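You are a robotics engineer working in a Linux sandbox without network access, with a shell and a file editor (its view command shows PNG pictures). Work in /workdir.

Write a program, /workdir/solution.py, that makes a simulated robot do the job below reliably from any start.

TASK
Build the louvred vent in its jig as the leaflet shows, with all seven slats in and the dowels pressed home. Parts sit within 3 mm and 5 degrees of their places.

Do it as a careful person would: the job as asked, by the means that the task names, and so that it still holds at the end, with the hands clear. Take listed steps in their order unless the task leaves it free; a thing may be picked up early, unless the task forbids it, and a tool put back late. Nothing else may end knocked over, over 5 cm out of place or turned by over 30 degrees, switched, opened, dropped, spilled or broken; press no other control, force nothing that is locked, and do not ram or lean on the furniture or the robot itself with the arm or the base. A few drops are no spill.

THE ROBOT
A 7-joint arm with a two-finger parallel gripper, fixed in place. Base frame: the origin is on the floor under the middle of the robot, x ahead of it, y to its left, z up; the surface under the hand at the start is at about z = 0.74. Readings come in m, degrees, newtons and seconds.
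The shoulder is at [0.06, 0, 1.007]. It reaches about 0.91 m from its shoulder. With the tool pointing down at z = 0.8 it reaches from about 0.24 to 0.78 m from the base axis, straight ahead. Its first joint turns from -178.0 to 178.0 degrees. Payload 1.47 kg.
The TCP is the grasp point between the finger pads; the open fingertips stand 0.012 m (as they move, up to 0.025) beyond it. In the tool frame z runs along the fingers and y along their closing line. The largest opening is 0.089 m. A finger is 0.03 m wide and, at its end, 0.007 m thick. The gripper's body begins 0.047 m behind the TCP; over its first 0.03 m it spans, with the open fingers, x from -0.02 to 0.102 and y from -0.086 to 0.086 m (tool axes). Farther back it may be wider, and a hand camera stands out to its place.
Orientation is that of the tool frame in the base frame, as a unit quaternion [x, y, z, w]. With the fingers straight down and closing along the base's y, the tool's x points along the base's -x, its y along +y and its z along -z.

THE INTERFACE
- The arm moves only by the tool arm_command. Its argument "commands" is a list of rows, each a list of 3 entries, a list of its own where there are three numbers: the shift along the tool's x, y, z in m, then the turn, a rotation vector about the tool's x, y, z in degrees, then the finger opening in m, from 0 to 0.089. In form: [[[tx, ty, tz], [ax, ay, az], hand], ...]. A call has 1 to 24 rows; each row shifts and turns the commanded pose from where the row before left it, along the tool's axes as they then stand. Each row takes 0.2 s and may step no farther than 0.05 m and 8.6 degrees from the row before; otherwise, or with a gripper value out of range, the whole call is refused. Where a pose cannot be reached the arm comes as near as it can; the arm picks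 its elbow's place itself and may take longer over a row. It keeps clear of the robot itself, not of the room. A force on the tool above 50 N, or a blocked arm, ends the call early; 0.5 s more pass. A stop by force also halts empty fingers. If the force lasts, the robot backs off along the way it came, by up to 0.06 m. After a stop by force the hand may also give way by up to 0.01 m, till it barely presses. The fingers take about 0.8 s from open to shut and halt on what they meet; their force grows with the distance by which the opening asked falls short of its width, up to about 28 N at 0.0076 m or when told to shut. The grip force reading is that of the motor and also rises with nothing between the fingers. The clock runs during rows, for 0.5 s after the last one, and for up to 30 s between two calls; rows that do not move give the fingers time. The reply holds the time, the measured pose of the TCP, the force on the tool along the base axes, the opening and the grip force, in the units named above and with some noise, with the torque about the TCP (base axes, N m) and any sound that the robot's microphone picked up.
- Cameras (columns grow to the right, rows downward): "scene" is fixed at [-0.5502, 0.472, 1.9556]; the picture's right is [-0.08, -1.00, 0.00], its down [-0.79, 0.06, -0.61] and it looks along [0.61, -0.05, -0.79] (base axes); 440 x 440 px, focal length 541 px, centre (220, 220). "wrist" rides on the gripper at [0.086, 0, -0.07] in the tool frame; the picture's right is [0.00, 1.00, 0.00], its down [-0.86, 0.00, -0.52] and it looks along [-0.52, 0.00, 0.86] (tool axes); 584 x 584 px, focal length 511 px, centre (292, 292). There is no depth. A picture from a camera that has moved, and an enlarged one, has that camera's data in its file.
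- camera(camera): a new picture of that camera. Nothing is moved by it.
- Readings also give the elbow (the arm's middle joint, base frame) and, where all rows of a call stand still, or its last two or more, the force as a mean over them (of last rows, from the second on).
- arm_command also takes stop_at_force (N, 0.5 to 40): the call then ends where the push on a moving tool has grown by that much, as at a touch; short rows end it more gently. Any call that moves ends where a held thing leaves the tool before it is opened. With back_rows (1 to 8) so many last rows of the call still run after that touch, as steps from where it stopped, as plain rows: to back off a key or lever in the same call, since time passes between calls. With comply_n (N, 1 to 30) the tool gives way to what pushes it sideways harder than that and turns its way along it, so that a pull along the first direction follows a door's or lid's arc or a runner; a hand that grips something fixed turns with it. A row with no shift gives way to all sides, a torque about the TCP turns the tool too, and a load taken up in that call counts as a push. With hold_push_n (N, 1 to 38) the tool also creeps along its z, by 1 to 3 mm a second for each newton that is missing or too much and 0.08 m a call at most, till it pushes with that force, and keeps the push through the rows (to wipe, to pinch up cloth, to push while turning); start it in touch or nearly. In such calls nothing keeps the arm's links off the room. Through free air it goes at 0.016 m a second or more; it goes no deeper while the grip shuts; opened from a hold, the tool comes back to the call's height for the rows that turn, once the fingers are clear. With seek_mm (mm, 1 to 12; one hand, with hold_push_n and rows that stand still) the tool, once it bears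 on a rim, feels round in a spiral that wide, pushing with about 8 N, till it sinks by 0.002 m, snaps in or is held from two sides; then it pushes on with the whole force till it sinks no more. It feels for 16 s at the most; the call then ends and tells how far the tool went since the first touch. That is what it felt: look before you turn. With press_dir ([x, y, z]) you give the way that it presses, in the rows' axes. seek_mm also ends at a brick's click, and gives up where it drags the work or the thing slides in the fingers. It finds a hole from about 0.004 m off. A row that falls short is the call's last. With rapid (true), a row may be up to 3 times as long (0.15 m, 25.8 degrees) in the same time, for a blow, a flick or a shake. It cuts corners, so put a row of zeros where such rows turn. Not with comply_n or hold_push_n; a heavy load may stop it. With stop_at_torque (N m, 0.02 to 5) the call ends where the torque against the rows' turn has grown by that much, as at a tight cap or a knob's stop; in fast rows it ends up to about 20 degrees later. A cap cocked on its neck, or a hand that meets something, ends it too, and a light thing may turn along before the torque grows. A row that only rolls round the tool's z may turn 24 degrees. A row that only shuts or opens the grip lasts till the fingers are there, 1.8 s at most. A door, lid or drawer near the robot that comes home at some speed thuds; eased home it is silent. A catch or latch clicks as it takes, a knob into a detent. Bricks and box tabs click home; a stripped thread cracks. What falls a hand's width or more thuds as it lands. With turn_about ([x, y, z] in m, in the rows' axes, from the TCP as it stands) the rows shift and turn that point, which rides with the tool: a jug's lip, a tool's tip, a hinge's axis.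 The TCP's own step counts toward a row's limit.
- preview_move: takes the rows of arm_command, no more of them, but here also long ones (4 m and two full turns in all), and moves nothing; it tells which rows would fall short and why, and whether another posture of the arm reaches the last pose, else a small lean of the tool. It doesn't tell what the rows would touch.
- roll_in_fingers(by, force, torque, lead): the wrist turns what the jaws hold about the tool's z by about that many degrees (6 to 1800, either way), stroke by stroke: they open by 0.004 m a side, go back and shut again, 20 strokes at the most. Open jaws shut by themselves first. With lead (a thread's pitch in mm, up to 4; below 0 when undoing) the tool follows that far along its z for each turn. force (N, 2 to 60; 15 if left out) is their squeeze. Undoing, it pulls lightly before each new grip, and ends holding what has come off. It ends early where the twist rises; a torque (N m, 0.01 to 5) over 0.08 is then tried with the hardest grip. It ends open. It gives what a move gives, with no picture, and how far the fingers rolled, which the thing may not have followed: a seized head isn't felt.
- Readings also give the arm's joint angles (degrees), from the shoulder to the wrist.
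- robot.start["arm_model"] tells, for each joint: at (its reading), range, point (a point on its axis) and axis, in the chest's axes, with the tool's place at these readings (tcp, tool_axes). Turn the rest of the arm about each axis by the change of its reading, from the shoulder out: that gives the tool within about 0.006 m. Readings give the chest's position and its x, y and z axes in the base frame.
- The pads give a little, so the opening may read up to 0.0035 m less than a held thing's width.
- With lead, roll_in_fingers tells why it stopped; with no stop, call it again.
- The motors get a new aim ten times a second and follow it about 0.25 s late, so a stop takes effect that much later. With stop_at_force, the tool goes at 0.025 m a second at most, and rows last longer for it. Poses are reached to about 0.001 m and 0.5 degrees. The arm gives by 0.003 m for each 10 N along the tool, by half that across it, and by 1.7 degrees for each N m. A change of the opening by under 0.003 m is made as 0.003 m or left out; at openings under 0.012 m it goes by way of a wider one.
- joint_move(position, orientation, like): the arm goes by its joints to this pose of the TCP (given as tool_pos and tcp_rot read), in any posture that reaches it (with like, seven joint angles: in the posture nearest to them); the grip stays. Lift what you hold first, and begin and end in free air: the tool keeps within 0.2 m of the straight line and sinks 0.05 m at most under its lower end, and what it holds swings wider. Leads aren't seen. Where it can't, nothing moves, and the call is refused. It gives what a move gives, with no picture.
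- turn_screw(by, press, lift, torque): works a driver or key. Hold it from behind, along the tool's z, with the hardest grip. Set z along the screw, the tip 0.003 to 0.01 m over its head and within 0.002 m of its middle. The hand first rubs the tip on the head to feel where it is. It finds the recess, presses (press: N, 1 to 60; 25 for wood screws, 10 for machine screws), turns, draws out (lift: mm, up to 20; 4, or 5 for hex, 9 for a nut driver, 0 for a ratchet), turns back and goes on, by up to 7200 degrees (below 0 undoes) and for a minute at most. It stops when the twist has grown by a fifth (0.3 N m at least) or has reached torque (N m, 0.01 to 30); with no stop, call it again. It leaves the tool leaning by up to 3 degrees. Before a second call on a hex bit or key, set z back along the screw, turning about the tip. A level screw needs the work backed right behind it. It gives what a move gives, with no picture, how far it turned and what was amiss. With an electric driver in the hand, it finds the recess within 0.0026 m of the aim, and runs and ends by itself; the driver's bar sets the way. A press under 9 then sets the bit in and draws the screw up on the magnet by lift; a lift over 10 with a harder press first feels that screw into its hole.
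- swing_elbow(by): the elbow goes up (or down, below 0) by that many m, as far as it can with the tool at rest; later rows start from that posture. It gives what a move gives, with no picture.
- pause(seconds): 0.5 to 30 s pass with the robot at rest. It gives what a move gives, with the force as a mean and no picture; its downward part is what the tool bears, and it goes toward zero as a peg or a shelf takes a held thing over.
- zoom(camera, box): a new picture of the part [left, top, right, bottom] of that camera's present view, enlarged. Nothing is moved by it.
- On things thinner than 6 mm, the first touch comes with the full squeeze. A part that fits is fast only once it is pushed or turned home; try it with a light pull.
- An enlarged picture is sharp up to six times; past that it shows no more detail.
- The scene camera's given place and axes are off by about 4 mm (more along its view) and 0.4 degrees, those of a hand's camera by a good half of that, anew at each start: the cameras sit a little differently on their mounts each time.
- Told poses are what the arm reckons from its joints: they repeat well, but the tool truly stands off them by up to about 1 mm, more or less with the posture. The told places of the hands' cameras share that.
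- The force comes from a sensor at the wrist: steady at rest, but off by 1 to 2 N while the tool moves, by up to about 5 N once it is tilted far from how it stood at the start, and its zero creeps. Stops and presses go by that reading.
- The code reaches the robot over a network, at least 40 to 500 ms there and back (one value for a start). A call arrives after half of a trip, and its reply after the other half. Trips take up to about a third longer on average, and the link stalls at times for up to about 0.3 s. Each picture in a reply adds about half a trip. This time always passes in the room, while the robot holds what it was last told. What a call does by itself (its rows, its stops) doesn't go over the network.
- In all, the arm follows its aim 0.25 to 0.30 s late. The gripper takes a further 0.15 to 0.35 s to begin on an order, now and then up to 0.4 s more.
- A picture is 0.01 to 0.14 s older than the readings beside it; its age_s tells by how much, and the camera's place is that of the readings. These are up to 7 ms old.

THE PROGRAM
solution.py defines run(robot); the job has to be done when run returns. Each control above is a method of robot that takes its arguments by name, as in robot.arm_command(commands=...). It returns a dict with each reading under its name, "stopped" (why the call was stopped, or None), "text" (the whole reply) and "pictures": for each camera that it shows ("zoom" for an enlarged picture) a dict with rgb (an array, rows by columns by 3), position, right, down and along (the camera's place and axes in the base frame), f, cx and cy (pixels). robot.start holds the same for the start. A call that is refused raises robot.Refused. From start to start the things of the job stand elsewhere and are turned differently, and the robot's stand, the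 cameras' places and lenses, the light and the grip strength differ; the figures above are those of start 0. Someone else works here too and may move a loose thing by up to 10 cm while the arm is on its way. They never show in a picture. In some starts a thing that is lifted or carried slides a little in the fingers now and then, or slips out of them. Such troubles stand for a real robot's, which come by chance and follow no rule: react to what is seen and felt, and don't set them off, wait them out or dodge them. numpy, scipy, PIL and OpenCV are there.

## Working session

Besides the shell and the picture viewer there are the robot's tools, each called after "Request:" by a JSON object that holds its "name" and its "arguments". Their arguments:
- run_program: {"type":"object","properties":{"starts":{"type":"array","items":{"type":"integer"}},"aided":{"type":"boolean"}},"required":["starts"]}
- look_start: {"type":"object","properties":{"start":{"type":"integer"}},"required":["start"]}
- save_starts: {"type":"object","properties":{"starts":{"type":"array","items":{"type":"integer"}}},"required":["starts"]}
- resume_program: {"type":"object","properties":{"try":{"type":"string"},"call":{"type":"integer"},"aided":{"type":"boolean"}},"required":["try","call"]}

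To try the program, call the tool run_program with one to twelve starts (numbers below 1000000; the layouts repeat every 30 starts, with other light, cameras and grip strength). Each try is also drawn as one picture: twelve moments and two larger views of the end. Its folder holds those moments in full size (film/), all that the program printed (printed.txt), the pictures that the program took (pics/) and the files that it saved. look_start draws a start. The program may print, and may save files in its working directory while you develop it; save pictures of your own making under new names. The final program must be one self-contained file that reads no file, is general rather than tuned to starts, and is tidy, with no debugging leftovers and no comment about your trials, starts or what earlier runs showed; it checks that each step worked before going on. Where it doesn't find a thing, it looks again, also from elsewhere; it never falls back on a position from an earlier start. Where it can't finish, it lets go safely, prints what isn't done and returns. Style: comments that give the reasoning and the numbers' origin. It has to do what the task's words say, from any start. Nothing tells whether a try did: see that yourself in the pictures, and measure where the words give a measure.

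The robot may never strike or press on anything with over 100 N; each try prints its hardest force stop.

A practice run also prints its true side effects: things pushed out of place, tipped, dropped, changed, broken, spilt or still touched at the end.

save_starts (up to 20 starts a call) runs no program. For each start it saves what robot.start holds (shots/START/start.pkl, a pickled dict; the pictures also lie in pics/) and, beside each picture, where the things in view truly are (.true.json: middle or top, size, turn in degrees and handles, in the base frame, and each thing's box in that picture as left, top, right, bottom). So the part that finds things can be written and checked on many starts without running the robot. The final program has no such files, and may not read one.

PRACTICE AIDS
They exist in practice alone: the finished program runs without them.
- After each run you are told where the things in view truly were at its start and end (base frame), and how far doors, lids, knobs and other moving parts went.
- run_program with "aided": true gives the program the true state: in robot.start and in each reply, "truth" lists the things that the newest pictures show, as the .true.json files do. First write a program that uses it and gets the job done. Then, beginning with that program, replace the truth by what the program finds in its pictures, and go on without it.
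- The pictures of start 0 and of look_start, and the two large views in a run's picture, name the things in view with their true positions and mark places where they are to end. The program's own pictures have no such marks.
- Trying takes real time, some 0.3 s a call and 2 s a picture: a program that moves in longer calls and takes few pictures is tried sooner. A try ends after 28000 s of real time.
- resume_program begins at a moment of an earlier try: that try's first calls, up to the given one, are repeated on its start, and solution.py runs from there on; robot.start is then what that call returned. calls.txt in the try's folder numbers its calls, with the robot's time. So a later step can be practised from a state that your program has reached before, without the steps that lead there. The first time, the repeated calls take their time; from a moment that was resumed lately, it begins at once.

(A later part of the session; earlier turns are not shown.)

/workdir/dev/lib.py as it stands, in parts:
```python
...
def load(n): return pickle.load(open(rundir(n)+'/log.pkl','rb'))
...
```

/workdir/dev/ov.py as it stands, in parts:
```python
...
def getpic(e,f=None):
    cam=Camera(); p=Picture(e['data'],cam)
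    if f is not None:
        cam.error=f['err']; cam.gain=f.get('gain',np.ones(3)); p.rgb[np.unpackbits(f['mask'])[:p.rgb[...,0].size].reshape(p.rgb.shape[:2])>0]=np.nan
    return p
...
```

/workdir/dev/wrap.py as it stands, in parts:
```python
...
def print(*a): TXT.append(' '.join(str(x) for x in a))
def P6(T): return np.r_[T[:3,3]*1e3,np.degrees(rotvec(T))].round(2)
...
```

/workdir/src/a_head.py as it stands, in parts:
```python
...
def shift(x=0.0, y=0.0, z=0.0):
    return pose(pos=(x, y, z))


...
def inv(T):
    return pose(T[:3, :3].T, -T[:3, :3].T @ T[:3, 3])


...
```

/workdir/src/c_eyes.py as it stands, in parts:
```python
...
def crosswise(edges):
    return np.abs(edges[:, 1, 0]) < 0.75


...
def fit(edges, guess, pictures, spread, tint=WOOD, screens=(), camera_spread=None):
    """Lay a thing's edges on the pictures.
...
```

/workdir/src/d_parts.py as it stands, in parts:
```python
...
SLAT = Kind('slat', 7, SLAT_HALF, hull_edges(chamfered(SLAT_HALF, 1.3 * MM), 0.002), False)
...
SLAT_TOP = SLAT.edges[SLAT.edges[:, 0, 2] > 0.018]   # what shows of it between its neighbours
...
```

```bash
cd /workdir; cat src/g_build.py; cat dev/wrap.py dev/mk.py dev/ed.py
```

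```text
# ---------------------------------------------------------------------------- the job

TOLD_LEVEL = 0.74


def view(target, bearing, tilt, distance):
    """The tool's pose for a picture of the target; the camera looks `tilt` from straight down toward `bearing`."""
    return (shift(*target) @ turn('z', bearing) @ DOWN @ turn('y', tilt) @ turn('z', 90) @ shift(z=-distance)
            @ inv(WRIST_CAMERA))


class Builder:
    def __init__(self, robot):
        self.robot, self.arm, self.camera = robot, Arm(robot), Camera()
        self.kinematics = self.arm.kinematics
        self.planner = Planner(self.kinematics)
        self.level = TOLD_LEVEL
        self.jig = self.leaflet = None
        self.loose, self.built = [], {}
        self.held = self.hold = self.grip = None   # the thing in the hand, its pose in the tool frame, its grip

    # ------------------------------------------------------------------ what is where

    @property
    def bench(self):
        return self.jig @ shift(z=-PLATE)

    def fixtures(self):
        boxes = boxes_of(self.built.values())
        if self.jig is not None:
            boxes += placed(self.jig, JIG_BOXES)
        if self.leaflet is not None:
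            boxes += placed(self.leaflet, LEAFLET_BOXES)
        return boxes

    def room(self, but=None):
        """All that is known to stand about, with the robot's own foot."""
        foot = placed(pose(pos=self.kinematics.shoulder), [box((-0.06, 0.06), (-0.06, 0.06), (-0.27, -0.1))])
        return Room(foot + self.fixtures() + boxes_of(thing for thing in self.loose if thing is not but),
                    [] if self.jig is None else placed(self.bench, WALLS), self.level)

    def hand(self):
        return Hand(self.grip.width, [(self.hold, self.held.kind.half)]) if self.held else Hand(self.arm.opening)

    def station(self, x):
        """The frame midway between the jambs, x along them."""
        left, right = (apply(self.built[JAMBS[side].name].pose, (x, 0, 0)) for side in (1, -1))
        return flat(*(left + right) / 2, heading(left - right) - 90)

    def seat(self, kind, place):
        both_ways = [np.eye(4), turn('z', 180)]
        if kind in JAMBS.values():
            return Seat(kind.name, kind, self.jig @ shift(0, place * JAMB_Y, kind.half[2]), [np.eye(4)], 0.0135)
        if kind is RAIL:
            return Seat('near rail' if place < 0 else 'far rail', kind, self.station(place * SOCKET_X) @ turn('z', 90),
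                        both_ways, 0.046)
        if kind is SLAT:
            # The grooves fall away from the robot at 45 degrees and hold a slat's middle 21 mm under their mouths.
            frame = self.station(MOUTHS[place] + 0.021) @ shift(z=0.002) @ turn('y', -45) @ turn('z', 90)
            return Seat(f'slat {place + 1}', kind, frame, both_ways, 0.0585, least=0.041, most=0.029, push=10)
        side, end = place
        name = 'left' if side > 0 else 'right'
        top = self.built[JAMBS[side].name].pose @ shift(0, side * HOLE_Y, JAMB_HALF[2])
        if kind is STRIP:
            return Seat(name + ' strip', kind, top @ shift(z=kind.half[2]), both_ways, 0.014)
        frame = top @ shift(end * HOLE_X, 0, kind.half[0] - HOLE_DEPTH)
        lies = [turn('z', a) @ turn('y', b) for a in range(0, 360, 30) for b in (90, -90)]
        return Seat(f"{'near' if end < 0 else 'far'} {name} dowel", kind, frame, lies, HOLE_DEPTH,
                    least=0.012, most=0.006, push=8)

    # ------------------------------------------------------------------ moving and looking

    def travel(self, goal, height=0.07):
        """The tallest loose things, the slats in their block, stand 0.058 m high; go over them wherever they may be."""
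        arm, q = self.arm, self.kinematics.solve(goal, strict=False)
        if q is None:
            raise Trouble('a pose is out of reach')
        poses = self.planner.route((arm.aim, arm.joints), (goal, q), self.room(self.held), self.hand(), height)
        arm.move(*poses, step=0.045, degrees=8.4, rest=1)
        arm.take_posture(arm.joints if self.held else q)

    def snap(self):
        picture = Picture(self.robot.camera(camera='wrist')['pictures']['wrist'], self.camera)
        picture.cover(placed(picture.tool, finger_boxes(self.arm.reply['width'])), 1.5 * MM)
        return picture

    def look_from(self, views, height):
        """A picture from the first of these poses that the arm reaches with ease, or None."""
        room, hand = self.room(), Hand(OPEN)
        for T in views:
            q = self.planner.posture(T, room)
            if q is not None and self.kinematics.strain(q) < 0.5 and room.gap(T, hand) > 0.03:
                self.arm.opening = OPEN
                self.travel(T, height)
                return self.snap()
        return None

    def look_down_on(self, targets):
        """Pictures from 0.45 m up, which keeps the hand above the leaflet."""
        if abs(wrap(self.kinematics.bearing(targets[-1]) - self.arm.joints[0])) < abs(
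                wrap(self.kinematics.bearing(targets[0]) - self.arm.joints[0])):
            targets = targets[::-1]
        pictures = [self.look_from((view(target, self.kinematics.bearing(target), tilt, 0.45 / np.cos(np.radians(tilt)))
                                    for tilt in (0, 10, -10, 20, -20, 30, -31, 40)), 0.28) for target in targets]
        return [picture for picture in pictures if picture]

    def look_round_jig(self, sides):
        """Pictures that each hold the whole jig, from these bearings in its frame."""
        ahead = heading(self.jig[:3, 0])
        pictures = [self.look_from((view(self.jig[:3, 3], ahead + side + off, tilt, 0.33) for off in (0, 20, -20)
                                    for tilt in ((-25, -15) if side else (5, -5, -15))), 0.14) for side in sides]
        return [picture for picture in pictures if picture]

    def survey(self, attempt=0):
        """Pictures of all the bench in reach; each further attempt looks from other places."""
        x, y = 0.04 * np.array([(0, 0), (1, 1), (-1, -1), (1, -1)][attempt % 4])
        return self.look_down_on([apply(self.bench, (x + across, y + along, 0)) for along, order in
                                  ((-0.42, 1), (-0.14, -1), (0.14, 1), (0.42, -1)) for across in (-0.05, 0.2)[::order]])

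    def find_jig(self):
        """First in the fixed camera's picture, else in a sweep of the wrist camera."""
        shoulder = self.kinematics.shoulder
        self.jig = find_jig([Picture(self.robot.start['pictures']['scene'], Camera())], self.level, shoulder)
        for radius in (0.45, 0.55):
            if self.jig is None:
                arc = [apply(flat(*shoulder[:2], self.level, a), (radius, 0, 0)) for a in range(-75, 76, 25)]
                self.jig = find_jig(self.look_down_on(arc), self.level, shoulder)
        if self.jig is None:
            raise Trouble('the jig was not found')

    def feel_plate(self):
        """Pictures can't well tell the plate's height from the camera's own, so touch the plate."""
        arm = self.arm
        arm.opening = 0
        home = flat(*self.jig[:3, 3], self.kinematics.bearing(self.jig[:3, 3])) @ DOWN @ shift(z=-tip(0))
        self.travel(raised(home, 0.03))
        if not arm.follow([raised(home, -0.02)], step=0.004, stop_at_force=3):
            raise Trouble('the jig\'s plate was not felt')
        self.jig = raised(self.jig, arm.measured[2, 3] - home[2, 3])
        self.level = self.jig[2, 3] - PLATE
        arm.move(raised(home, 0.04))

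    def calibrate(self):
        """The jig's place and the wrist camera's mounting, from the screws seen from three sides."""
        pictures = []
        for sides in ((90, 0, -90), (-60, 30, 120)):
            pictures += self.look_round_jig(sides)
            self.camera.error = np.eye(4)
            (_, T), = Plan(pictures, self.jig @ shift(z=JIG_RIM_Z), (-0.25, 0.25), (-0.2, 0.2), 0.003).search(
                JIG_RIMS, np.arange(-4, 5), 1)
            T, _, _ = fit(JIG_RIMS, T, pictures, [0.004, 0.004, 0, 0, 0, 1],
                          camera_spread=[0.004, 0.004, 0.004, 0.3, 0.3, 0.3])
            T = T @ shift(z=-JIG_RIM_Z)
            stops = apply(T, [[(x, y, 0.0135) for y in np.linspace(-0.06, 0.06, 25)] for x in (-0.159, 0.159)])
            colours = np.vstack([picture.sample(stops, np.eye(3)).reshape(-1, 3) for picture in pictures])
            self.camera.gain *= JIG_WOOD / np.nanmedian(colours, 0)
            for _ in range(3):
                T, share, count = fit(JIG_SCREWS, T, pictures, [0.002, 0.002, 0, 0, 0, 0.5],
                                      camera_spread=[0.002, 0.002, 0.002, 0.3, 0.3, 0.3])
            if share > 0.5 and count > 150:
                self.jig = T
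                return
        raise Trouble('the jig could not be measured')

    def take_stock(self, pictures=None):
        """Find all that is not built in yet, looking again from elsewhere while something is missing."""
        wanted = {kind: kind.count - sum(thing.kind is kind for thing in self.built.values()) for kind in KINDS}
        pictures = pictures or self.survey()
        for attempt in range(1, 3):
            leaflet = find_leaflet(pictures, self.bench, AREA)
            self.leaflet = self.leaflet if leaflet is None else leaflet
            self.loose = find_things(pictures, self.bench, AREA, wanted, self.fixtures())
            if self.leaflet is not None and len(self.loose) == sum(wanted.values()):
                return
            if attempt < 2:
                pictures = pictures + self.survey(attempt)

    def look_into_jig(self, side):
        """A picture from the left (1) or the right; the jambs, which the jig leaves some play, are measured anew."""
        pictures = self.look_round_jig([90 * side]) or self.look_round_jig([0])
        if not pictures:
            raise Trouble('the jig cannot be looked into')
        for side, kind in JAMBS.items():
            if kind.name in self.built:
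                jamb = self.built[kind.name]
                T, share, count = fit(jamb_top(side), jamb.pose, pictures, [0.0012, 0.0012, 0, 0, 0, 0.3], RED,
                                      boxes_of(thing for thing in self.built.values() if thing.kind in (DOWEL, STRIP)))
                if share > 0.4 and count > 100:
                    jamb.pose = T
        return pictures

    def see_seated(self, seat, pictures):
        """How far the seat's part shows from home along its way in, or None where it does not show there."""
        kind, home = seat.kind, seat.frame @ seat.lies[0]
        screens = placed(self.jig, JIG_BOXES) + boxes_of(thing for name, thing in self.built.items() if name != seat.name)
        # Only a slat's way in runs across the view; the depth of the other parts is felt.
        edges, spread = ((SLAT_TOP, [0.0003, 0.0003, 0.008, 0, 0.5, 0.1]) if kind is SLAT else
                         (kind.edges, [0.001, 0.001, 0.001, 0, 0, 0.3]))
        T, share, count = fit(edges, home, pictures, spread, kind.tint, screens)
        return seat.error(T)[0] if share > 0.4 and count > 8 else None

    # ------------------------------------------------------------------ picking up

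    def hover(self, T):
        over = self.planner.lookout(T, self.room())
        if over is None:
            raise Trouble('there is no room for the hand')
        self.arm.opening = OPEN
        self.travel(over)

    def pick(self, thing, grip):
        """Look at the thing from just above, grip it and lift it."""
        arm, kind = self.arm, thing.kind
        self.hover(thing.pose @ grip.tool)
        picture = self.snap()
        screens = self.room(thing).boxes
        edges = SLAT_TOP if kind is SLAT else kind.edges
        spread = [0.002, 0.002, 0, 0, 0, min(5, np.degrees(0.0015 / kind.half[0]))]
        T, share, count = fit(edges, thing.pose, [picture], spread, kind.tint, screens)
        if share < 0.4 or count < 25 or wood_share(kind, T, [picture]) < 0.8:
            raise Trouble(f'the {kind.name} is not where it was')
        thing.pose = T
        at = thing.pose @ grip.tool
        arm.set_fingers(grip.width + SPARE)
        sunk, over = 0.0, raised(at, 0.03)
        if kind is DOWEL:
            # The pads have to reach nearly down to the bench, so they feel for it.
            touched = arm.follow([over, raised(at, 0.004)], step=0.005, stop_at_force=4) or arm.follow(
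                [raised(at, -0.004)], step=0.001, stop_at_force=3)
            sunk = self.level - Hand(arm.opening).lowest(arm.measured)
            blocked = not touched or abs(sunk) > 2.5 * MM
            if not blocked:
                at = raised(at, -sunk)
                arm.move(at)
        else:
            blocked = arm.follow([over, at], step=0.005, stop_at_force=5)
        if blocked:
            arm.follow([over])
            raise Trouble(f'the fingers met something beside the {kind.name}')
        tool = raised(arm.measured, sunk)
        width = arm.set_fingers(0)
        if not -4 * MM < width - grip.width < 1.5 * MM:
            arm.set_fingers(grip.width + SPARE)
            arm.follow([over])
            raise Trouble(f'the fingers did not close on the {kind.name}')
        # The pads centre the part and square it; its place along them stays as it was seen.
        hold = inv(tool) @ thing.pose
        square = inv(grip.tool)[:3, :3]
        swivel = np.degrees(rotvec(pose(hold[:3, :3] @ square.T))[1])
        self.held, self.grip = thing, grip
        self.hold = pose(turn('y', swivel)[:3, :3] @ square, hold[:3, 3] * [1, 0, 1])
        self.loose.remove(thing)
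        arm.move(raised(at, 0.022), step=0.008)

    def see_hold(self, picture):
        """Measure how the part lies in the fingers: it can slide and swivel between the pads, and little else."""
        kind, pivot = self.held.kind, shift(*self.grip.pivot)
        edges, guess = moved(inv(pivot), kind.edges), picture.tool @ self.hold @ pivot
        # Of a dowel only the two ends show, and the lower one lies in the fingers' shade.
        tint, enough = (PALE + DARK, 6) if kind is DOWEL else (kind.tint, 20)
        for slide, swivel in ((0.001, 0.7), (0.004, 4)):
            T, share, count = fit(edges, guess, [picture], [slide, 0.0005, slide, 0.2, swivel, 0.2], tint)
            if share > 0.5 and count > enough:
                self.hold = inv(picture.tool) @ T @ inv(pivot)
                return
        raise Trouble(f'the {kind.name} is not seen in the fingers')

    # ------------------------------------------------------------------ building in

    def see_frame(self, picture):
        """Where the jambs show from this very posture, as a small move of the whole frame."""
        if not all(kind.name in self.built for kind in JAMBS.values()):
            return np.eye(4)
        centre = picture.tool @ self.hold
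        picture.cover([(centre, self.held.kind.half)], 1.5 * MM)
        centre = pose(pos=centre[:3, 3])
        edges = np.vstack([moved(inv(centre) @ self.built[kind.name].pose, jamb_top(side)) for side, kind in JAMBS.items()])
< truncated lines 280-327 >
        self.held.pose = arm.measured @ self.hold
        arm.set_fingers(self.grip.loose)
        self.held = None
        arm.follow([shift(*way * 0.035) @ arm.aim], step=0.009)

    def press(self, seat, spot, start, force):
        """Push a spot (in the seat's frame) home with the shut fingers; returns how far it stays short."""
        arm, hand = self.arm, Hand(0)
        room = self.room()
        point = apply(seat.frame, spot)
        options = []
        for a in range(0, 360, 90):
            T = flat(*point, heading(self.jig[:3, 0]) + a) @ DOWN @ shift(z=-tip(0))
            q = self.planner.posture(T, room)
            if q is not None and room.gap(raised(T, 0.002), hand) > 0:
                options.append((self.kinematics.strain(q) + abs(q[6] - arm.joints[6]) / 400, a, T))
        if not options:
            raise Trouble(f'the fingers cannot get at the {seat.name}')
        home = min(options, key=lambda option: option[:2])[2]
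        arm.opening = 0
        self.travel(seat.backed(home, start + 0.008), 0.085)
        way, idle = seat.frame[:3, 2], np.array(arm.reply['ft_force'])
        arm.follow([seat.backed(home, -0.004)], step=0.002, stop_at_force=4)
        # The arm gives sideways under a push, by up to 0.4 of it, which would cock and wedge a dowel.
        # So push on in small steps and steer the side force out.
        for _ in range(30):
            felt = np.array(arm.reply['ft_force']) - idle
            left = (arm.measured[:3, 3] - home[:3, 3]) @ way
            if felt @ way > force or left < -2.5 * MM or arm.follow(
                    [shift(*0.35 * MM * (felt - way * (felt @ way)) - 0.002 * way) @ arm.aim], rest=2):
                break
        arm.follow([seat.backed(home, max(left, 0) + by) for by in (0.003, 0.02)], step=0.008)
        return left

    def free_spots(self, thing):
        """Seats on the bare bench, the handiest first: at an easy reach, and near the jig."""
        kind, room = thing.kind, self.room(thing)
        spots = [flat(*apply(self.bench, (x, y, 0)) + [0, 0, kind.half[2]], heading(self.jig[:3, 0]) + a)
                 for x in np.arange(*BENCH[0], 0.04) for y in np.arange(*BENCH[1], 0.04) for a in range(0, 180, 30)]
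        spots.sort(key=lambda T: 3 * abs(self.kinematics.radius(T[:3, 3]) - 0.42) + apart(T, self.jig)[0])
        for T in spots:
            points = apply(T, kind.points)
            on_bench = apply(inv(self.bench), points)[:, :2, None] - BENCH
            if (on_bench * [1, -1]).min() > 0.04 and gap(points, room.boxes) > 0.025:
                yield Seat('bench', kind, T, [np.eye(4), turn('z', 180)], 0.004)

    def set_down(self, spot, lie):
        """Lower the held part till the bench bears it."""
        home = spot.frame @ lie @ inv(self.hold)
        self.travel(raised(home, spot.travel + 0.02))
        if not self.arm.follow([raised(home, -0.012)], step=0.002, stop_at_force=3):
            raise Trouble(f'the bench was not felt under the {self.held.kind.name}')
        thing = self.held
        self.let_go(spot.frame[:3, 2])
        thing.pose = flat(*thing.pose[:2, 3], spot.frame[2, 3], heading(thing.pose[:3, 0]))
        self.loose.append(thing)

    def stage(self, things, seat):
        """Move one of these parts, none of which can be built in from where it lies, to a place from where it can."""
        planner, kind = self.planner, seat.kind
        for thing in things:
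            room, options = self.room(thing), []
            takes = list(itertools.islice(planner.takes(thing, CARRYING_GRIPS[kind], room), 8))
            for spot in itertools.islice(self.free_spots(thing), 150 * bool(takes)):
                there = planner.transfer(takes, spot, room)
                onward = there and planner.transfer(planner.takes(Thing(kind, spot.frame), FITTING_GRIPS[kind], room), seat, room)
                if onward:
                    options.append((there[0] + onward[0], spot, *there[1:]))
                if len(options) > 5:
                    break
            if options:
                _, spot, grip, lie = min(options, key=lambda option: option[0])
                self.pick(thing, grip)
                return self.set_down(spot, lie)
        if kind is not STRIP:
            raise Trouble(f'no grip takes a {kind.name} from where it lies')
        self.rake_in(things[0])

    def rake_in(self, strip):
        room, options = self.room(), []
        for rake, along in itertools.product(RAKES, np.arange(-0.16, 0.161, 0.04)):
            T = strip.pose @ shift(along) @ rake.tool
            inward = -T[:3, 0] * [1, 1, 0] / np.linalg.norm(T[:2, 0])
            if inward @ (T[:3, 3] - self.kinematics.shoulder) < 0:
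                cost, _ = self.planner.stand(T, room, bare_hand(OPEN))
                options.append((rake.cost + cost + abs(along) / 0.04, T, inward))
        cost, T, inward = min(options, key=lambda option: option[0])
        if cost == np.inf:
            raise Trouble('a cover strip is out of reach')
        arm = self.arm
        self.hover(T)
        if not arm.follow([raised(T, 0.03), T], step=0.005, stop_at_force=4):
            arm.follow([shift(*inward * 0.09) @ T], step=0.005, stop_at_force=6)
        arm.follow([shift(*-inward * 0.006) @ arm.aim, raised(arm.aim, 0.06)], step=0.01)
        self.take_stock()

    def plan(self, seat):
        """The handiest loose part for the seat, its grip and how it is to lie there."""
        for _ in range(3):
            things = sorted((thing for thing in self.loose if thing.kind is seat.kind),
                            key=lambda thing: self.kinematics.radius(thing.pose[:3, 3]))
            if not things:
                raise Trouble(f'no {seat.kind.name} is to be found')
            for thing in things:
                room = self.room(thing)
                plan = self.planner.transfer(self.planner.takes(thing, FITTING_GRIPS[seat.kind], room), seat, room)
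                if plan:
                    return thing, *plan[1:]
            self.stage(things, seat)
        raise Trouble(f'no grip takes a {seat.kind.name} to its place')

    def build_in(self, kind, place):
        seat = self.seat(kind, place)
        if seat.name not in self.built:
            thing, grip, lie = self.plan(seat)
            self.pick(thing, grip)
            self.insert(seat, lie)
            self.let_go(seat.frame[:3, 2])
            thing.pose = seat.frame @ lie
            self.built[seat.name] = thing
        if kind is DOWEL:
            # The press fit takes 10 to 14 N; it is felt to be home where a harder push gains no more way.
            left = seat.least
            for force in (28, 36):
                left = self.press(seat, (0, 0, kind.half[0]), left, force)
                if left < 1.5 * MM:
                    break
            else:
                raise Trouble(f'the {seat.name} stands {left / MM:.0f} mm proud')
        for _ in range(3):
            left = self.check(kind, place)
            if left < 2 * MM:
                return
            if kind is SLAT:   # its own weight has not taken it all the way
                self.press(seat, (0, -0.0028, SLAT_HALF[2] - 0.0006), left, 10)
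        raise Trouble(f'the {seat.name} stays {left / MM:.0f} mm short of home')

    def check(self, kind, place):
        """How far a part that was let go of shows from home; it is struck off the list if no picture shows it there."""
        across = apply(inv(self.jig), self.seat(kind, place).frame[:3, 3])[1]
        first = np.sign(across) if abs(across) > 0.03 else -np.sign(self.arm.joints[6])
        for side in (first, -first):
            pictures = self.look_into_jig(side)
            seat = self.seat(kind, place)
            left = self.see_seated(seat, pictures)
            if left is not None:
                return left
        del self.built[seat.name]
        raise Trouble(f'the {seat.name} is not seen in its place')

    def recover(self):
        """After a trouble: put back what is still in the hand, and look at everything afresh."""
        arm = self.arm
        if self.held and arm.set_fingers(0) > self.grip.width - 4 * MM:
            self.set_down(Seat('bench', self.held.kind, self.held.pose, [np.eye(4)], 0.016), np.eye(4))
        self.held = None
        arm.follow([raised(arm.aim, 0.03)])
        self.take_stock()

    def prepare(self):
        self.find_jig()
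        pictures = self.survey()
        self.leaflet = find_leaflet(pictures, self.bench, AREA)
        self.feel_plate()
        self.calibrate()
        self.take_stock(pictures)


STEPS = ([(JAMBS[side], side) for side in (1, -1)] + [(RAIL, end) for end in (-1, 1)] + [(SLAT, k) for k in range(7)]
         + [(DOWEL, (side, end)) for side in (1, -1) for end in (-1, 1)] + [(STRIP, (side, 0)) for side in (1, -1)])


# ================= dev instrumentation
import pickle,time,traceback,builtins
np.set_printoptions(precision=2,suppress=True,linewidth=200)
LOG=[]; NCALL=[0]; TXT=[]
def print(*a): TXT.append(' '.join(str(x) for x in a))
def P6(T): return np.r_[T[:3,3]*1e3,np.degrees(rotvec(T))].round(2)
def P4(T): return np.r_[T[:3,3]*1e3,heading(T[:3,0])].round(1)
_init=Picture.__init__
def _pinit(self,data,camera):
    _init(self,data,camera); self.n=len(LOG); LOG.append(dict(data=data,fits=[],call=NCALL[0]))
Picture.__init__=_pinit
_fit=fit
def fit(edges,guess,pictures,spread,tint=WOOD,screens=(),camera_spread=None):
    r=_fit(edges,guess,pictures,spread,tint,screens,camera_spread)
    who=sys._getframe(1).f_code.co_name
    if who not in('find_things','jamb_like','find_leaflet','find_slat_block','<listcomp>'):
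        print('    fit',who,'pic',pictures[0].n,'d',P6(inv(guess)@r[0]),'share %.2f n %d'%r[1:])
        for p in pictures: LOG[p.n]['fits'].append(dict(who=who,edges=edges.astype(np.float32),guess=guess,T=r[0],spread=spread,tint=tint,screens=screens,err=p.camera.error,gain=p.camera.gain.copy(),mask=np.packbits(np.isnan(p.rgb[...,0]))))
    return r
import sys
class Spy:
    def __init__(s,r): s.r=r; s.start=r.start; s.Refused=r.Refused
    def __getattr__(s,n):
        def f(**k):
            NCALL[0]+=1; r=getattr(s.r,n)(**k)
            if n=='arm_command' and (len(k)>1 or r['stopped']): print('    call',NCALL[0],'t',r['time_s'],'F',r['ft_force'],'M',r['torque'],'w',r['width'],(r['stopped'] or '')[:70])
            if 'short' in r['text'] or 'reach' in r['text'] or 'thud' in r['text'] or (r['stopped'] and 'as much as' not in r['stopped']) or 'sound' in r['text']: print('    TEXT',NCALL[0],r['text'].split('elbow:')[-1][:400].replace('\n',' | '))
            return r
        return f
def _trace(name,after=None):
    f=getattr(Builder,name)
    def g(self,*a,**k):
        r=f(self,*a,**k)
        if after: after(self,r,*a)
        return r
    setattr(Builder,name,g)
_trace('travel',lambda s,r,*a:print('    at',P4(s.arm.aim),'q',s.arm.joints.round().astype(int),'off',P6(inv(s.arm.aim)@s.arm.measured)[:3]))
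_trace('calibrate',lambda s,r:print('JIG',P4(s.jig),'cam',P6(s.camera.error)))
_trace('take_stock',lambda s,r,*a:print('STOCK',[(t.kind.name,*P4(t.pose).round().astype(int).tolist()) for t in s.loose],None if s.leaflet is None else P4(s.leaflet)))
_trace('pick',lambda s,r,t,g:print('  picked',t.kind.name,'grip',P6(g.tool),'cost',round(g.cost,2),'w',s.arm.reply['width']))
_trace('insert',lambda s,r,*a:print('  inserted, left %.1f'%(r*1e3)))
_trace('press',lambda s,r,*a:print('  pressed, left %.1f'%(r*1e3)))
_trace('check',lambda s,r,*a:print('  checked, left %.1f'%(r*1e3)))
_err=Seat.error
def _e(self,T):
    r=_err(self,T)
    if sys._getframe(1).f_code.co_name=='insert': print('    seat error %.1f %.1f %.1f'%(r[0]*1e3,r[1]*1e3,r[2]))
    return r
Seat.error=_e
_trace('feel_plate',lambda s,r:print('LEVEL',s.level))
_trace('set_down',lambda s,r,*a:print('  set down',P4(s.loose[-1].pose)))
_trace('look_into_jig',lambda s,r,*a:print('  frame',[(n,P4(inv(s.jig)@t.pose)) for n,t in s.built.items() if 'jamb' in n]))
def save_state(b,name):
    th=lambda t:(t.kind.name,t.pose)
    pickle.dump(dict(call=NCALL[0],err=b.camera.error,gain=b.camera.gain,level=b.level,jig=b.jig,leaflet=b.leaflet,loose=[th(t) for t in b.loose],built={n:th(t) for n,t in b.built.items()},aim=b.arm.aim,opening=b.arm.opening,model=MODEL[0]),open(name,'wb'))
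def load_state(b,d):
    K={k.name:k for k in KINDS}; th=lambda t:Thing(K[t[0]],t[1])
    b.camera.error,b.level,b.jig,b.leaflet=d['err'],d['level'],d['jig'],d['leaflet']; b.loose=[th(t) for t in d['loose']]; b.built={n:th(t) for n,t in d['built'].items()}
    b.camera.gain=d['gain']
    b.arm.aim,b.arm.opening=d['aim'],d['opening']; NCALL[0]=d['call']
MODEL=[None]
def run(robot):
    robot=Spy(robot); t0=time.time()
    if STATE: robot.start={**robot.start,**STATE['model']}
    MODEL[0]={k:robot.start[k] for k in('arm_model','chest position')}
    b=Builder(robot)
    try:
        if STATE: load_state(b,STATE)
        else: b.prepare()
        if EXTRA: EXTRA(b)
        for i,(kind,place) in enumerate(STEPS):
            if not FIRST<=i<LAST: continue
            save_state(b,'state%d.pkl'%i); print('STEP',i,kind.name,place,'call',NCALL[0],'t',b.arm.reply['time_s'],'real',round(time.time()-t0))
            for attempt in range(3):
                try: b.build_in(kind,place); break
                except Trouble as e:
                    print('TROUBLE',e,'call',NCALL[0],'w',b.arm.reply['width'],P4(b.arm.measured)); b.robot.camera(camera='scene'); b.snap(); b.recover()
            else: print('Not done',i); break
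        save_state(b,'state%d.pkl'%LAST); print('END call',NCALL[0],'t',b.arm.reply['time_s'],'real',round(time.time()-t0))
    except Exception: print(traceback.format_exc())
    pickle.dump(LOG,open('log.pkl','wb')); open('log.txt','w').write('\n'.join(TXT)+'\n')
    builtins.print('; '.join(t[:70] if t[:3]!='Tra' else t[-120:] for t in TXT if t[:3] in('TRO','Tra','END','Not'))[:600])
import sys,glob,pickle
# mk.py final | mk.py first last [run]
src=''.join(open(f).read() for f in sorted(glob.glob('/workdir/src/*.py')))
if sys.argv[1]!='final':
    first,last=int(sys.argv[1]),int(sys.argv[2]); st=None
    if len(sys.argv)>3:
        d=glob.glob('/workdir/runs/%03d_*'%int(sys.argv[3]))[0]; st=open(d+'/state%d.pkl'%first,'rb').read(); print(d,'call',pickle.loads(st)['call'])
    src+=open('/workdir/dev/wrap.py').read()+'\nFIRST,LAST=%d,%d\nSTATE=%s\n'%(first,last,'pickle.loads(%r)'%st if st else None)
    src+=open(sys.argv[4]).read() if len(sys.argv)>4 else 'EXTRA=None\n'
open('/workdir/solution.py','w').write(src)
def sub(f,a,b,n=1):
    s=open(f).read(); assert s.count(a)>=1,(f,a); open(f,'w').write(s.replace(a,b) if n==0 else s.replace(a,b,n))
def cut(f,a,b,new):
    s=open(f).read(); i=s.index(a); j=s.index(b,i); open(f,'w').write(s[:i]+new+s[j:])
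A,B,C,D,E,F,G=['/workdir/src/'+n+'.py' for n in('a_head','b_arm','c_eyes','d_parts','e_find','f_plan','g_build')]
W='/workdir/dev/wrap.py'
```

```bash
cd /workdir; sed -n 270,335p src/g_build.py; ls dev runs | head -120; cat dev/h7.py
```

```text
    # ------------------------------------------------------------------ building in

    def see_frame(self, picture):
        """Where the jambs show from this very posture, as a small move of the whole frame."""
        if not all(kind.name in self.built for kind in JAMBS.values()):
            return np.eye(4)
        centre = picture.tool @ self.hold
        picture.cover([(centre, self.held.kind.half)], 1.5 * MM)
        centre = pose(pos=centre[:3, 3])
        edges = np.vstack([moved(inv(centre) @ self.built[kind.name].pose, jamb_top(side)) for side, kind in JAMBS.items()])
        screens = boxes_of(thing for thing in self.built.values() if thing.kind in (DOWEL, STRIP))
        T, share, count = fit(edges, centre, [picture], [0.001, 0.001, 0.0007, 0, 0, 0.15], RED, screens)
        return T @ inv(centre) if share > 0.35 and count > 15 else np.eye(4)

    def push(self, seat, home, depths, force):
        """Move the hand through these distances before home; after a touch push on while that gains way."""
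        arm, left = self.arm, np.inf
        while True:
            stopped = arm.follow([seat.backed(home, by) for by in depths if by < left], step=0.003, stop_at_force=force)
            before, left = left, (arm.measured[:3, 3] - home[:3, 3]) @ seat.frame[:3, 2]
            if not stopped or before - left < MM or not depths[-1] + 2 * MM < left < seat.travel - 0.005:
                return left

    def insert(self, seat, lie):
        """Take the held part into its seat; returns how far it still is from home."""
        arm, over = self.arm, seat.travel + 0.015
        for attempt in range(5):
            hover = seat.backed(seat.frame @ lie @ inv(self.hold), over)
            if seat.kind is STRIP:     # it would hide its dowels, so look from beside them
                hover = shift(*0.035 * np.sign(apply(inv(self.jig), seat.frame[:3, 3])[1]) * self.jig[:3, 1]) @ hover
            elif seat.kind is RAIL:    # its tail shows best over the dark plate
                hover = shift(*-0.025 * np.sign(hover[:3, 0] @ seat.frame[:3, 0]) * seat.frame[:3, 0]) @ hover
            if attempt:
                arm.move(seat.backed(arm.aim, over - left), hover, step=0.008, rest=1)
            else:
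                self.travel(hover)
            picture = self.snap()
            self.see_hold(picture)
            drift = self.see_frame(picture)
            home = drift @ seat.frame @ lie @ inv(self.hold)
            short = self.planner.release(seat, home, self.room(), self.grip)
            if short is None:
                raise Trouble(f'the {seat.name} has slid too far in the fingers')
            arm.move(*[seat.backed(home, over)] * 2, seat.backed(home, seat.travel + 0.004), step=0.012)
            left = self.push(seat, home, np.r_[np.arange(seat.travel + 0.002, seat.travel - 0.007, -0.0015),
                                               short - MM * (short == 0)], seat.push)
            # A part that catches at one end swivels between the pads under a push too light to feel.
            picture = self.snap()
            if seat.kind is not DOWEL:
                self.see_hold(picture)
            along, across, angle = seat.error(inv(drift) @ picture.tool @ self.hold)
            if along < seat.least + 0.002 and angle < 2.5:
                return along
        raise Trouble(f'the {seat.name} does not go in')

    def let_go(self, way):
        """Open a little and draw the fingers back the way they came."""
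        arm = self.arm
        self.held.pose = arm.measured @ self.hold
        arm.set_fingers(self.grip.loose)
        self.held = None
        arm.follow([shift(*way * 0.035) @ arm.aim], step=0.009)

    def press(self, seat, spot, start, force):
        """Push a spot (in the seat's frame) home with the shut fingers; returns how far it stays short."""
        arm, hand = self.arm, Hand(0)
dev:
cal5.pkl
cal8.pkl
ctx.sh
e1.py
e2.py
ed.py
h1.py
h2.py
h3.py
h4.py
h5.py
h6.py
h7.py
jigs.pkl
jigs.py
kin.py
lay0.pkl
lay1.pkl
lay10.pkl
lay11.pkl
lay13.pkl
lay15.pkl
lay19.pkl
lay3.pkl
lay4.pkl
lay5.pkl
lay6.pkl
lay7.pkl
lay8.pkl
lay9.pkl
leaf.pkl
lib.py
m2.py
m3.py
meas.py
mk.py
mont.py
ov.py
plantest.py
sets.py
sv.py
t1.py
t2.py
t3.py
t4.py
t5.py
t6.py
why.py
wrap.py
x1.py
x2.py
xbase.py

runs:
002_start1
003_start1
004_start2
005_start2
006_start12
007_start12
008_start12
009_start12
010_start12
011_start12
012_start12
013_start12
014_start12
015_start0
015_start3
016_start1
016_start10
016_start11
016_start13
016_start15
016_start19
016_start4
016_start5
016_start6
016_start7
016_start8
016_start9
017_start0
017_start1
017_start10
017_start11
017_start13
017_start15
017_start19
017_start3
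017_start4
017_start7
017_start8
017_start9
018_start12
019_start12
020_start12
# pick fits from perturbed guesses
exec(open("/workdir/dev/ov.py").read().rsplit("\nif __name__",1)[0])
out=[]
for s in eval(sys.argv[1]):
    L=load('17:%d'%s)
    for i,e in enumerate(L):
        for f in e['fits']:
            if f['who']!='pick': continue
            kind=SLAT if len(f['edges'])==len(SLAT_TOP) else [k for k in KINDS if len(k.edges)==len(f['edges']) and np.abs(f['edges']-k.edges).max()<1e-5][0]
            p=getpic(e,f); sp=np.array(f['spread']); sp[0]=.003; r=[]
            for dx in (0,.004,-.004):
                T,sh,n=fit(kind.close,f['guess']@shift(dx),[p],sp,kind.tint,f['screens'])
                r.append(P6(inv(f['T'])@T)[0])
                if dx==0: es=fit(kind.close[crosswise(kind.close)],T,[p],np.zeros(6),kind.tint,f['screens'])[1:]; s0=sh
            out.append((s,i,kind.name[-4:],np.array(r),s0,*es))
for k in sorted({r[2] for r in out}):
    r=[x for x in out if x[2]==k]; print(k,len(r),'dx sd %.2f'%np.std([x[3][0] for x in r]),'share',np.percentile([x[4] for x in r],[10,50]),'ends',np.percentile([x[5] for x in r],[10,50]))
    print('   ','; '.join('%d:%d %s (%.2f %.2f %d)'%(x[0],x[1],x[3].round(1),*x[4:]) for x in r if np.ptp(x[3])>.5 or abs(x[3][0])>1 or x[5]<.5 or x[4]<.6))
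```

View /workdir/start0/pics/000_scene.png

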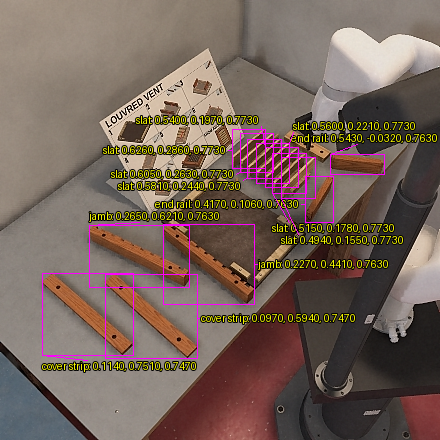

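```bash
cd /workdir; cat dev/ov.py | head -60; cat dev/h2.py; cat dev/h5.py | head -50
```

```text
# ov.py run 'pic list' cols [k] [crop]
exec(open('/workdir/dev/lib.py').read())
def getpic(e,f=None):
    cam=Camera(); p=Picture(e['data'],cam)
    if f is not None:
        cam.error=f['err']; cam.gain=f.get('gain',np.ones(3)); p.rgb[np.unpackbits(f['mask'])[:p.rgb[...,0].size].reshape(p.rgb.shape[:2])>0]=np.nan
    return p
def draw(e,k=1,crop=None):
    im=cv2.resize(e['data']['rgb'],None,fx=k,fy=k,interpolation=cv2.INTER_CUBIC)
    last={}
    for f in e['fits']: last[(f['who'],tuple(np.round(f['guess'][:3,3],2)))]=f
    for f in last.values():
        p=getpic(e,f); pt,ac,px,dr=p.profiles(moved(f['T'],f['edges'].astype(float)),np.linspace(-.001,.001,11),f['tint'],f['screens'])
        for (u,v),d in zip((p.pixels(pt)+.5)*k-.5,dr): cv2.circle(im,(int(round(u)),int(round(v))),0 if k<1.4 else 1,(0,255,255) if d[3:8].max()>16 else (255,0,255),-1)
    if crop: im=im[int(crop[1]*k):int(crop[3]*k),int(crop[0]*k):int(crop[2]*k)]
    return np.ascontiguousarray(im)
if __name__=='__main__' and len(sys.argv)>3:
    L=load(sys.argv[1]); idx=eval(sys.argv[2]); c=int(sys.argv[3]); k=float(sys.argv[4]) if len(sys.argv)>4 else 1; crop=eval(sys.argv[5]) if len(sys.argv)>5 else None
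    ims=[draw(L[i],k,crop) for i in idx]; show(vcat([hcat(ims[i:i+c]) for i in range(0,len(ims),c)]))
exec(open('/workdir/dev/ov.py').read().split("if __name__")[0])
items=eval(sys.argv[1]); c=int(sys.argv[2]); k=float(sys.argv[3]); crop=eval(sys.argv[4]); run=sys.argv[5] if len(sys.argv)>5 else '17'
ims=[]
for s,i in items:
    L=load('%s:%d'%(run,s)); e=dict(L[i])
    im=draw(e,k,crop); cv2.putText(im,'%d:%d'%(s,i),(5,20),0,.6,(255,255,0),2); ims.append(im)
while len(ims)%c: ims.append(ims[0]*0)
show(vcat([hcat(ims[i:i+c]) for i in range(0,len(ims),c)]))
exec(open('/workdir/dev/ov.py').read().split("if __name__")[0])
def cases(run,starts):
    for s in starts:
        L=load('%d:%d'%(run,s)); ref=None
        for i,e in enumerate(L):
            for f in e['fits']:
                if f['who']=='pick': ref=(e,f)
            fs=[f for f in e['fits'] if f['who']=='see_hold']
            if fs:
                f=fs[0]; kind=[k for k in KINDS if len(k.edges)==len(f['edges'])][0]
                if kind is DOWEL: continue
                if kind in JAMBS.values(): kind=JAMBS[1] if np.abs(ref[1]['edges']-JAMBS[1].edges).max()<1e-5 else JAMBS[-1]
                piv=(kind.edges[0,0]-f['edges'][0,0]).astype(float)
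                yield s,i,e,f,kind,piv,ref
CELL=0.0003
def top(pic,T,kind,extra=0.002):
    hx,hy,hz=kind.half
    x,y=np.meshgrid(np.arange(-hx-extra,hx+extra,CELL),np.arange(-hy-extra,hy+extra,CELL))
    return pic.sample(apply(T,np.dstack([x,y,0*x+hz])),np.eye(3))
if __name__=='__main__':
    want=eval(sys.argv[1]); ims=[]
    for s,i,e,f,kind,piv,ref in cases(17,sorted({w[0] for w in want})):
        if (s,i) in want:
            a=top(getpic(*ref),ref[1]['T'],kind); b=top(getpic(e,f),f['guess']@shift(*-piv),kind)
            im=u8(np.clip(np.vstack([a,b,a[:6]*0]),0,255)); cols=np.where(np.isfinite(b[len(b)//2,:,0]))[0]
            c=(cols[0]+cols[-1])//2; c=int(np.clip(c,260,max(260,im.shape[1]-260))); im=im[:,c-260:c+260]; im=np.pad(im,((0,0),(0,520-im.shape[1]),(0,0)))
            im=cv2.resize(im,None,fx=1.5,fy=1.5); cv2.putText(im,'%d:%d'%(s,i),(5,14),0,.5,(255,255,0),2); ims.append(im)
    h=len(ims)//2; show(hcat([vcat(ims[:h]),vcat(ims[h:])]))
```

```bash
cd /workdir; export OMP_NUM_THREADS=1 OPENBLAS_NUM_THREADS=1; cat > dev/h8.py <<'EOF'
# slat pick fits from perturbed guesses, with repeated fits
exec(open("/workdir/dev/ov.py").read().rsplit("\nif __name__",1)[0])
out=[]
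for s in eval(sys.argv[1]):
    L=load('17:%d'%s)
    for i,e in enumerate(L):
        for f in e['fits']:
            if f['who']!='pick' or len(f['edges'])!=len(SLAT_TOP): continue
            kind=SLAT
            p=getpic(e,f); sp=np.array(f['spread']); sp[0]=.003; r=[]
            for dx in (0,.004,-.004):
                T,sh,n=fit(kind.close,f['guess']@shift(dx),[p],sp,kind.tint,f['screens'])
                es=fit(kind.close[crosswise(kind.close)],T,[p],np.zeros(6),kind.tint,f['screens'])
                r.append('%.1f(%.2f %.2f %d)'%(P6(inv(f['T'])@T)[0],sh,es[1],es[2]))
            print(s,i,*r)
EOF
python dev/h8.py '[4,7]'
```

```text
4 49 1.1(1.00 1.00 32) 1.1(1.00 1.00 32) -4.0(0.80 0.00 0)
4 53 1.1(1.00 1.00 32) 1.2(1.00 1.00 32) -3.9(0.81 0.00 0)
7 28 1.1(0.98 1.00 32) 1.1(0.98 1.00 32) 1.0(0.98 1.00 32)
7 40 0.2(1.00 1.00 32) 0.2(1.00 1.00 32) 0.1(1.00 1.00 32)
7 44 0.1(1.00 1.00 32) 0.1(1.00 1.00 32) -4.2(0.78 0.00 0)
7 48 -0.1(1.00 1.00 32) -0.0(1.00 1.00 32) -0.1(1.00 1.00 32)
7 61 -0.9(1.00 1.00 32) 4.0(0.79 0.00 0) -0.9(1.00 1.00 32)
7 65 -0.0(1.00 1.00 32) -0.0(1.00 1.00 32) -0.1(1.00 1.00 32)
7 69 1.3(1.00 1.00 32) 1.4(1.00 1.00 32) -3.9(0.82 0.00 0)
7 81 -0.1(1.00 1.00 32) -0.0(1.00 1.00 32) -0.1(1.00 1.00 32)
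7 85 -1.8(1.00 1.00 32) 3.7(0.73 0.00 0) -1.8(1.00 1.00 32)
```

```bash
cd /workdir; for s in 1 7 8; do echo "== $s"; grep -E "STEP|call .* F|seat error|TROUBLE|checked" runs/017_start$s/log.txt | awk '/STEP [4-9] |STEP 10/{p=1} /STEP 11/{p=0} p' | grep -v "w 0.01[5-9]" | cut -c1-120 | head -48; done
```

```text
== 1
STEP 4 slat 0 call 96 t 182.0 real 200
    call 108 t 211.5 F [-0.1, -0.4, -0.2] M [-0.02, -0.04, -0.01] w 0.0073 stopped in row 10: the force on the tool chan
    call 109 t 212.7 F [-0.1, -0.5, -0.3] M [-0.02, -0.05, -0.04] w 0.0073 stopped in row 3: the force on the tool chang
    seat error 50.7 1.6 0.4
    call 114 t 218.4 F [-0.2, -0.5, -0.2] M [-0.02, -0.04, -0.01] w 0.0073 stopped in row 10: the force on the tool chan
    call 115 t 219.6 F [0.2, -0.3, -0.5] M [-0.03, -0.04, -0.03] w 0.0073 stopped in row 3: the force on the tool change
    seat error 50.1 1.5 0.2
    call 120 t 225.9 F [-0.2, -1.0, -0.6] M [-0.03, -0.01, 0.07] w 0.0066 
    seat error 34.6 0.8 0.3
  checked, left 0.1
STEP 5 slat 1 call 127 t 237.0 real 269
    call 138 t 262.7 F [-0.5, -0.5, -0.8] M [-0.03, 0.02, 0.01] w 0.0066 
    seat error 30.2 0.8 0.1
  checked, left 0.2
STEP 6 slat 2 call 144 t 272.7 real 311
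    call 155 t 297.9 F [-1.4, -1.2, -1.7] M [-0.09, 0.03, 0.03] w 0.0073 
    seat error 30.7 0.9 0.3
  checked, left 0.2
STEP 7 slat 3 call 161 t 308.0 real 352
    call 172 t 332.9 F [-0.5, -0.5, 0.5] M [-0.02, -0.05, 0.0] w 0.0066 stopped in row 11: the force on the tool changed
    call 173 t 334.0 F [-0.3, -1.4, 0.8] M [-0.05, -0.05, -0.06] w 0.0066 stopped in row 3: the force on the tool change
    seat error 51.0 1.6 0.2
    call 178 t 339.9 F [-0.8, -0.6, 0.7] M [0.02, -0.03, 0.04] w 0.0066 stopped in row 10: the force on the tool changed
    call 179 t 341.1 F [-0.5, -0.6, 0.4] M [-0.03, -0.04, -0.03] w 0.0066 stopped in row 3: the force on the tool change
    seat error 51.2 1.8 0.1
    call 184 t 347.8 F [-1.9, -2.0, -1.4] M [-0.11, 0.04, 0.1] w 0.0073 
    seat error 29.3 0.8 0.2
  checked, left 0.4
STEP 8 slat 4 call 191 t 359.0 real 420
    call 202 t 384.6 F [0.2, -0.2, -0.3] M [-0.01, 0.0, 0.02] w 0.0066 
    seat error 30.8 0.2 0.2
  checked, left 0.8
STEP 9 slat 5 call 208 t 394.6 real 462
    call 219 t 420.6 F [0.3, -0.4, -0.4] M [0.0, -0.02, 0.01] w 0.0066 
    seat error 30.3 0.5 0.3
  checked, left 0.5
STEP 10 slat 6 call 225 t 430.6 real 505
    call 236 t 456.6 F [0.1, -0.5, -0.5] M [0.01, -0.04, 0.01] w 0.0066 
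    seat error 31.1 1.1 0.4
  checked, left 0.5
== 7
STEP 4 slat 0 call 99 t 210.5 real 223
    call 112 t 244.2 F [-0.9, 6.1, 1.7] M [-1.11, -0.45, -0.32] w 0.0071 
TROUBLE the slat is not seen in the fingers call 113 w 0.0071 [ 303.6   18.4  832.2 -130.1]
    call 119 t 262.1 F [-1.3, -0.4, -1.2] M [0.22, -0.14, -0.1] w 0.0069 stopped in row 17: the force on the tool change
    call 155 t 342.0 F [2.3, 4.3, -1.1] M [-0.75, -0.44, -0.33] w 0.0071 
    seat error 39.9 0.6 0.4
  checked, left 0.4
STEP 5 slat 1 call 162 t 354.4 real 389
    call 174 t 386.3 F [0.4, 4.2, -3.9] M [-0.71, -0.27, -0.32] w 0.0071 
    seat error 31.4 0.3 0.2
  checked, left 0.1
STEP 6 slat 2 call 181 t 398.5 real 440
    call 193 t 431.7 F [1.4, 3.5, -2.2] M [-0.63, -0.38, -0.33] w 0.0071 
    seat error 30.6 0.9 0.1
TROUBLE no clear way was found call 196 w 0.0127 [ 345.    14.   848.3 -120.6]
  checked, left 0.3
STEP 7 slat 3 call 222 t 489.4 real 545
    call 234 t 525.5 F [1.3, 3.4, -2.9] M [-0.64, -0.38, -0.32] w 0.0069 
    seat error 30.5 0.6 0.2
  checked, left 0.6
STEP 8 slat 4 call 240 t 536.5 real 605
    call 252 t 568.5 F [0.4, 3.9, -3.6] M [-0.6, -0.33, -0.34] w 0.0069 
    seat error 31.1 0.5 0.2
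  checked, left 0.7
STEP 9 slat 5 call 259 t 580.8 real 658
    call 271 t 612.5 F [-0.3, 3.8, -2.2] M [-0.74, -0.4, -0.36] w 0.0071 stopped in row 14: the force on the tool change
    call 272 t 614.4 F [-3.6, 7.1, 2.4] M [-0.97, -0.4, -0.45] w 0.0071 
TROUBLE the slat is not seen in the fingers call 273 w 0.0071 [ 463.3   15.9  826.7 -112.3]
    call 280 t 632.5 F [-0.4, -0.6, -0.4] M [0.07, -0.08, -0.02] w 0.0069 stopped in row 14: the force on the tool chang
    call 314 t 708.5 F [0.6, 3.5, -3.6] M [-0.59, -0.36, -0.35] w 0.0069 
    seat error 29.5 0.5 0.1
  checked, left 0.6
STEP 10 slat 6 call 320 t 719.3 real 829
    call 331 t 749.5 F [0.3, 3.8, -4.0] M [-0.62, -0.34, -0.35] w 0.0069 stopped in row 15: the force on the tool change
    call 332 t 750.8 F [-4.2, 2.0, 2.1] M [-0.32, -0.37, -0.3] w 0.0071 
    seat error 30.4 4.1 1.2
TROUBLE a pose was not reached call 337 w 0.0888 [450.3  67.5 973.8  89.5]
TROUBLE the slat 7 is not seen in its place call 382 w 0.0888 [432.3   9.3 980.2   0.2]
TROUBLE no slat is to be found call 422 w 0.0888 [ 414.8  440.7 1085.5   51.1]
== 8
STEP 4 slat 0 call 96 t 194.8 real 207
    call 109 t 227.8 F [0.4, 0.0, -0.8] M [0.07, -0.18, 0.02] w 0.0067 
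    seat error 36.5 0.3 0.1
  checked, left 0.3
STEP 5 slat 1 call 116 t 239.7 real 257
    call 127 t 266.0 F [0.1, 0.2, -1.0] M [0.02, -0.25, 0.01] w 0.0067 
    seat error 31.8 0.5 0.2
  checked, left 0.1
STEP 6 slat 2 call 133 t 276.6 real 301
    call 144 t 303.3 F [-4.7, 0.6, 2.5] M [-0.05, -0.34, -0.1] w 0.0071 
TROUBLE the slat is not seen in the fingers call 145 w 0.0071 [319.6 342.1 828.9 -67.3]
    call 151 t 317.0 F [1.3, 0.8, 0.5] M [-0.17, 0.01, 0.08] w 0.0071 stopped in row 11: the force on the tool changed b
    call 184 t 384.2 F [1.5, 0.9, 0.6] M [0.1, -0.16, -0.01] w 0.0071 
    seat error 30.4 0.8 0.0
  checked, left -0.1
STEP 7 slat 3 call 190 t 394.4 real 441
    call 201 t 422.0 F [1.2, 0.9, -0.5] M [0.04, -0.18, -0.05] w 0.0067 
    seat error 30.3 0.5 0.2
  checked, left 0.3
STEP 8 slat 4 call 207 t 432.4 real 486
    call 220 t 463.9 F [2.7, 0.8, 2.0] M [0.0, 0.01, 0.15] w 0.0071 
    seat error 31.4 0.5 0.2
  checked, left 0.6
STEP 9 slat 5 call 227 t 475.6 real 539
    call 238 t 501.1 F [1.0, 0.6, -0.1] M [-0.08, 0.09, 0.09] w 0.0067 
    seat error 31.5 0.5 0.1
  checked, left 0.7
STEP 10 slat 6 call 245 t 512.4 real 588
    call 257 t 547.4 F [1.8, 1.1, 2.6] M [-0.03, 0.03, 0.12] w 0.0067 
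    seat error 31.3 0.4 0.2
  checked, left 1.0
```

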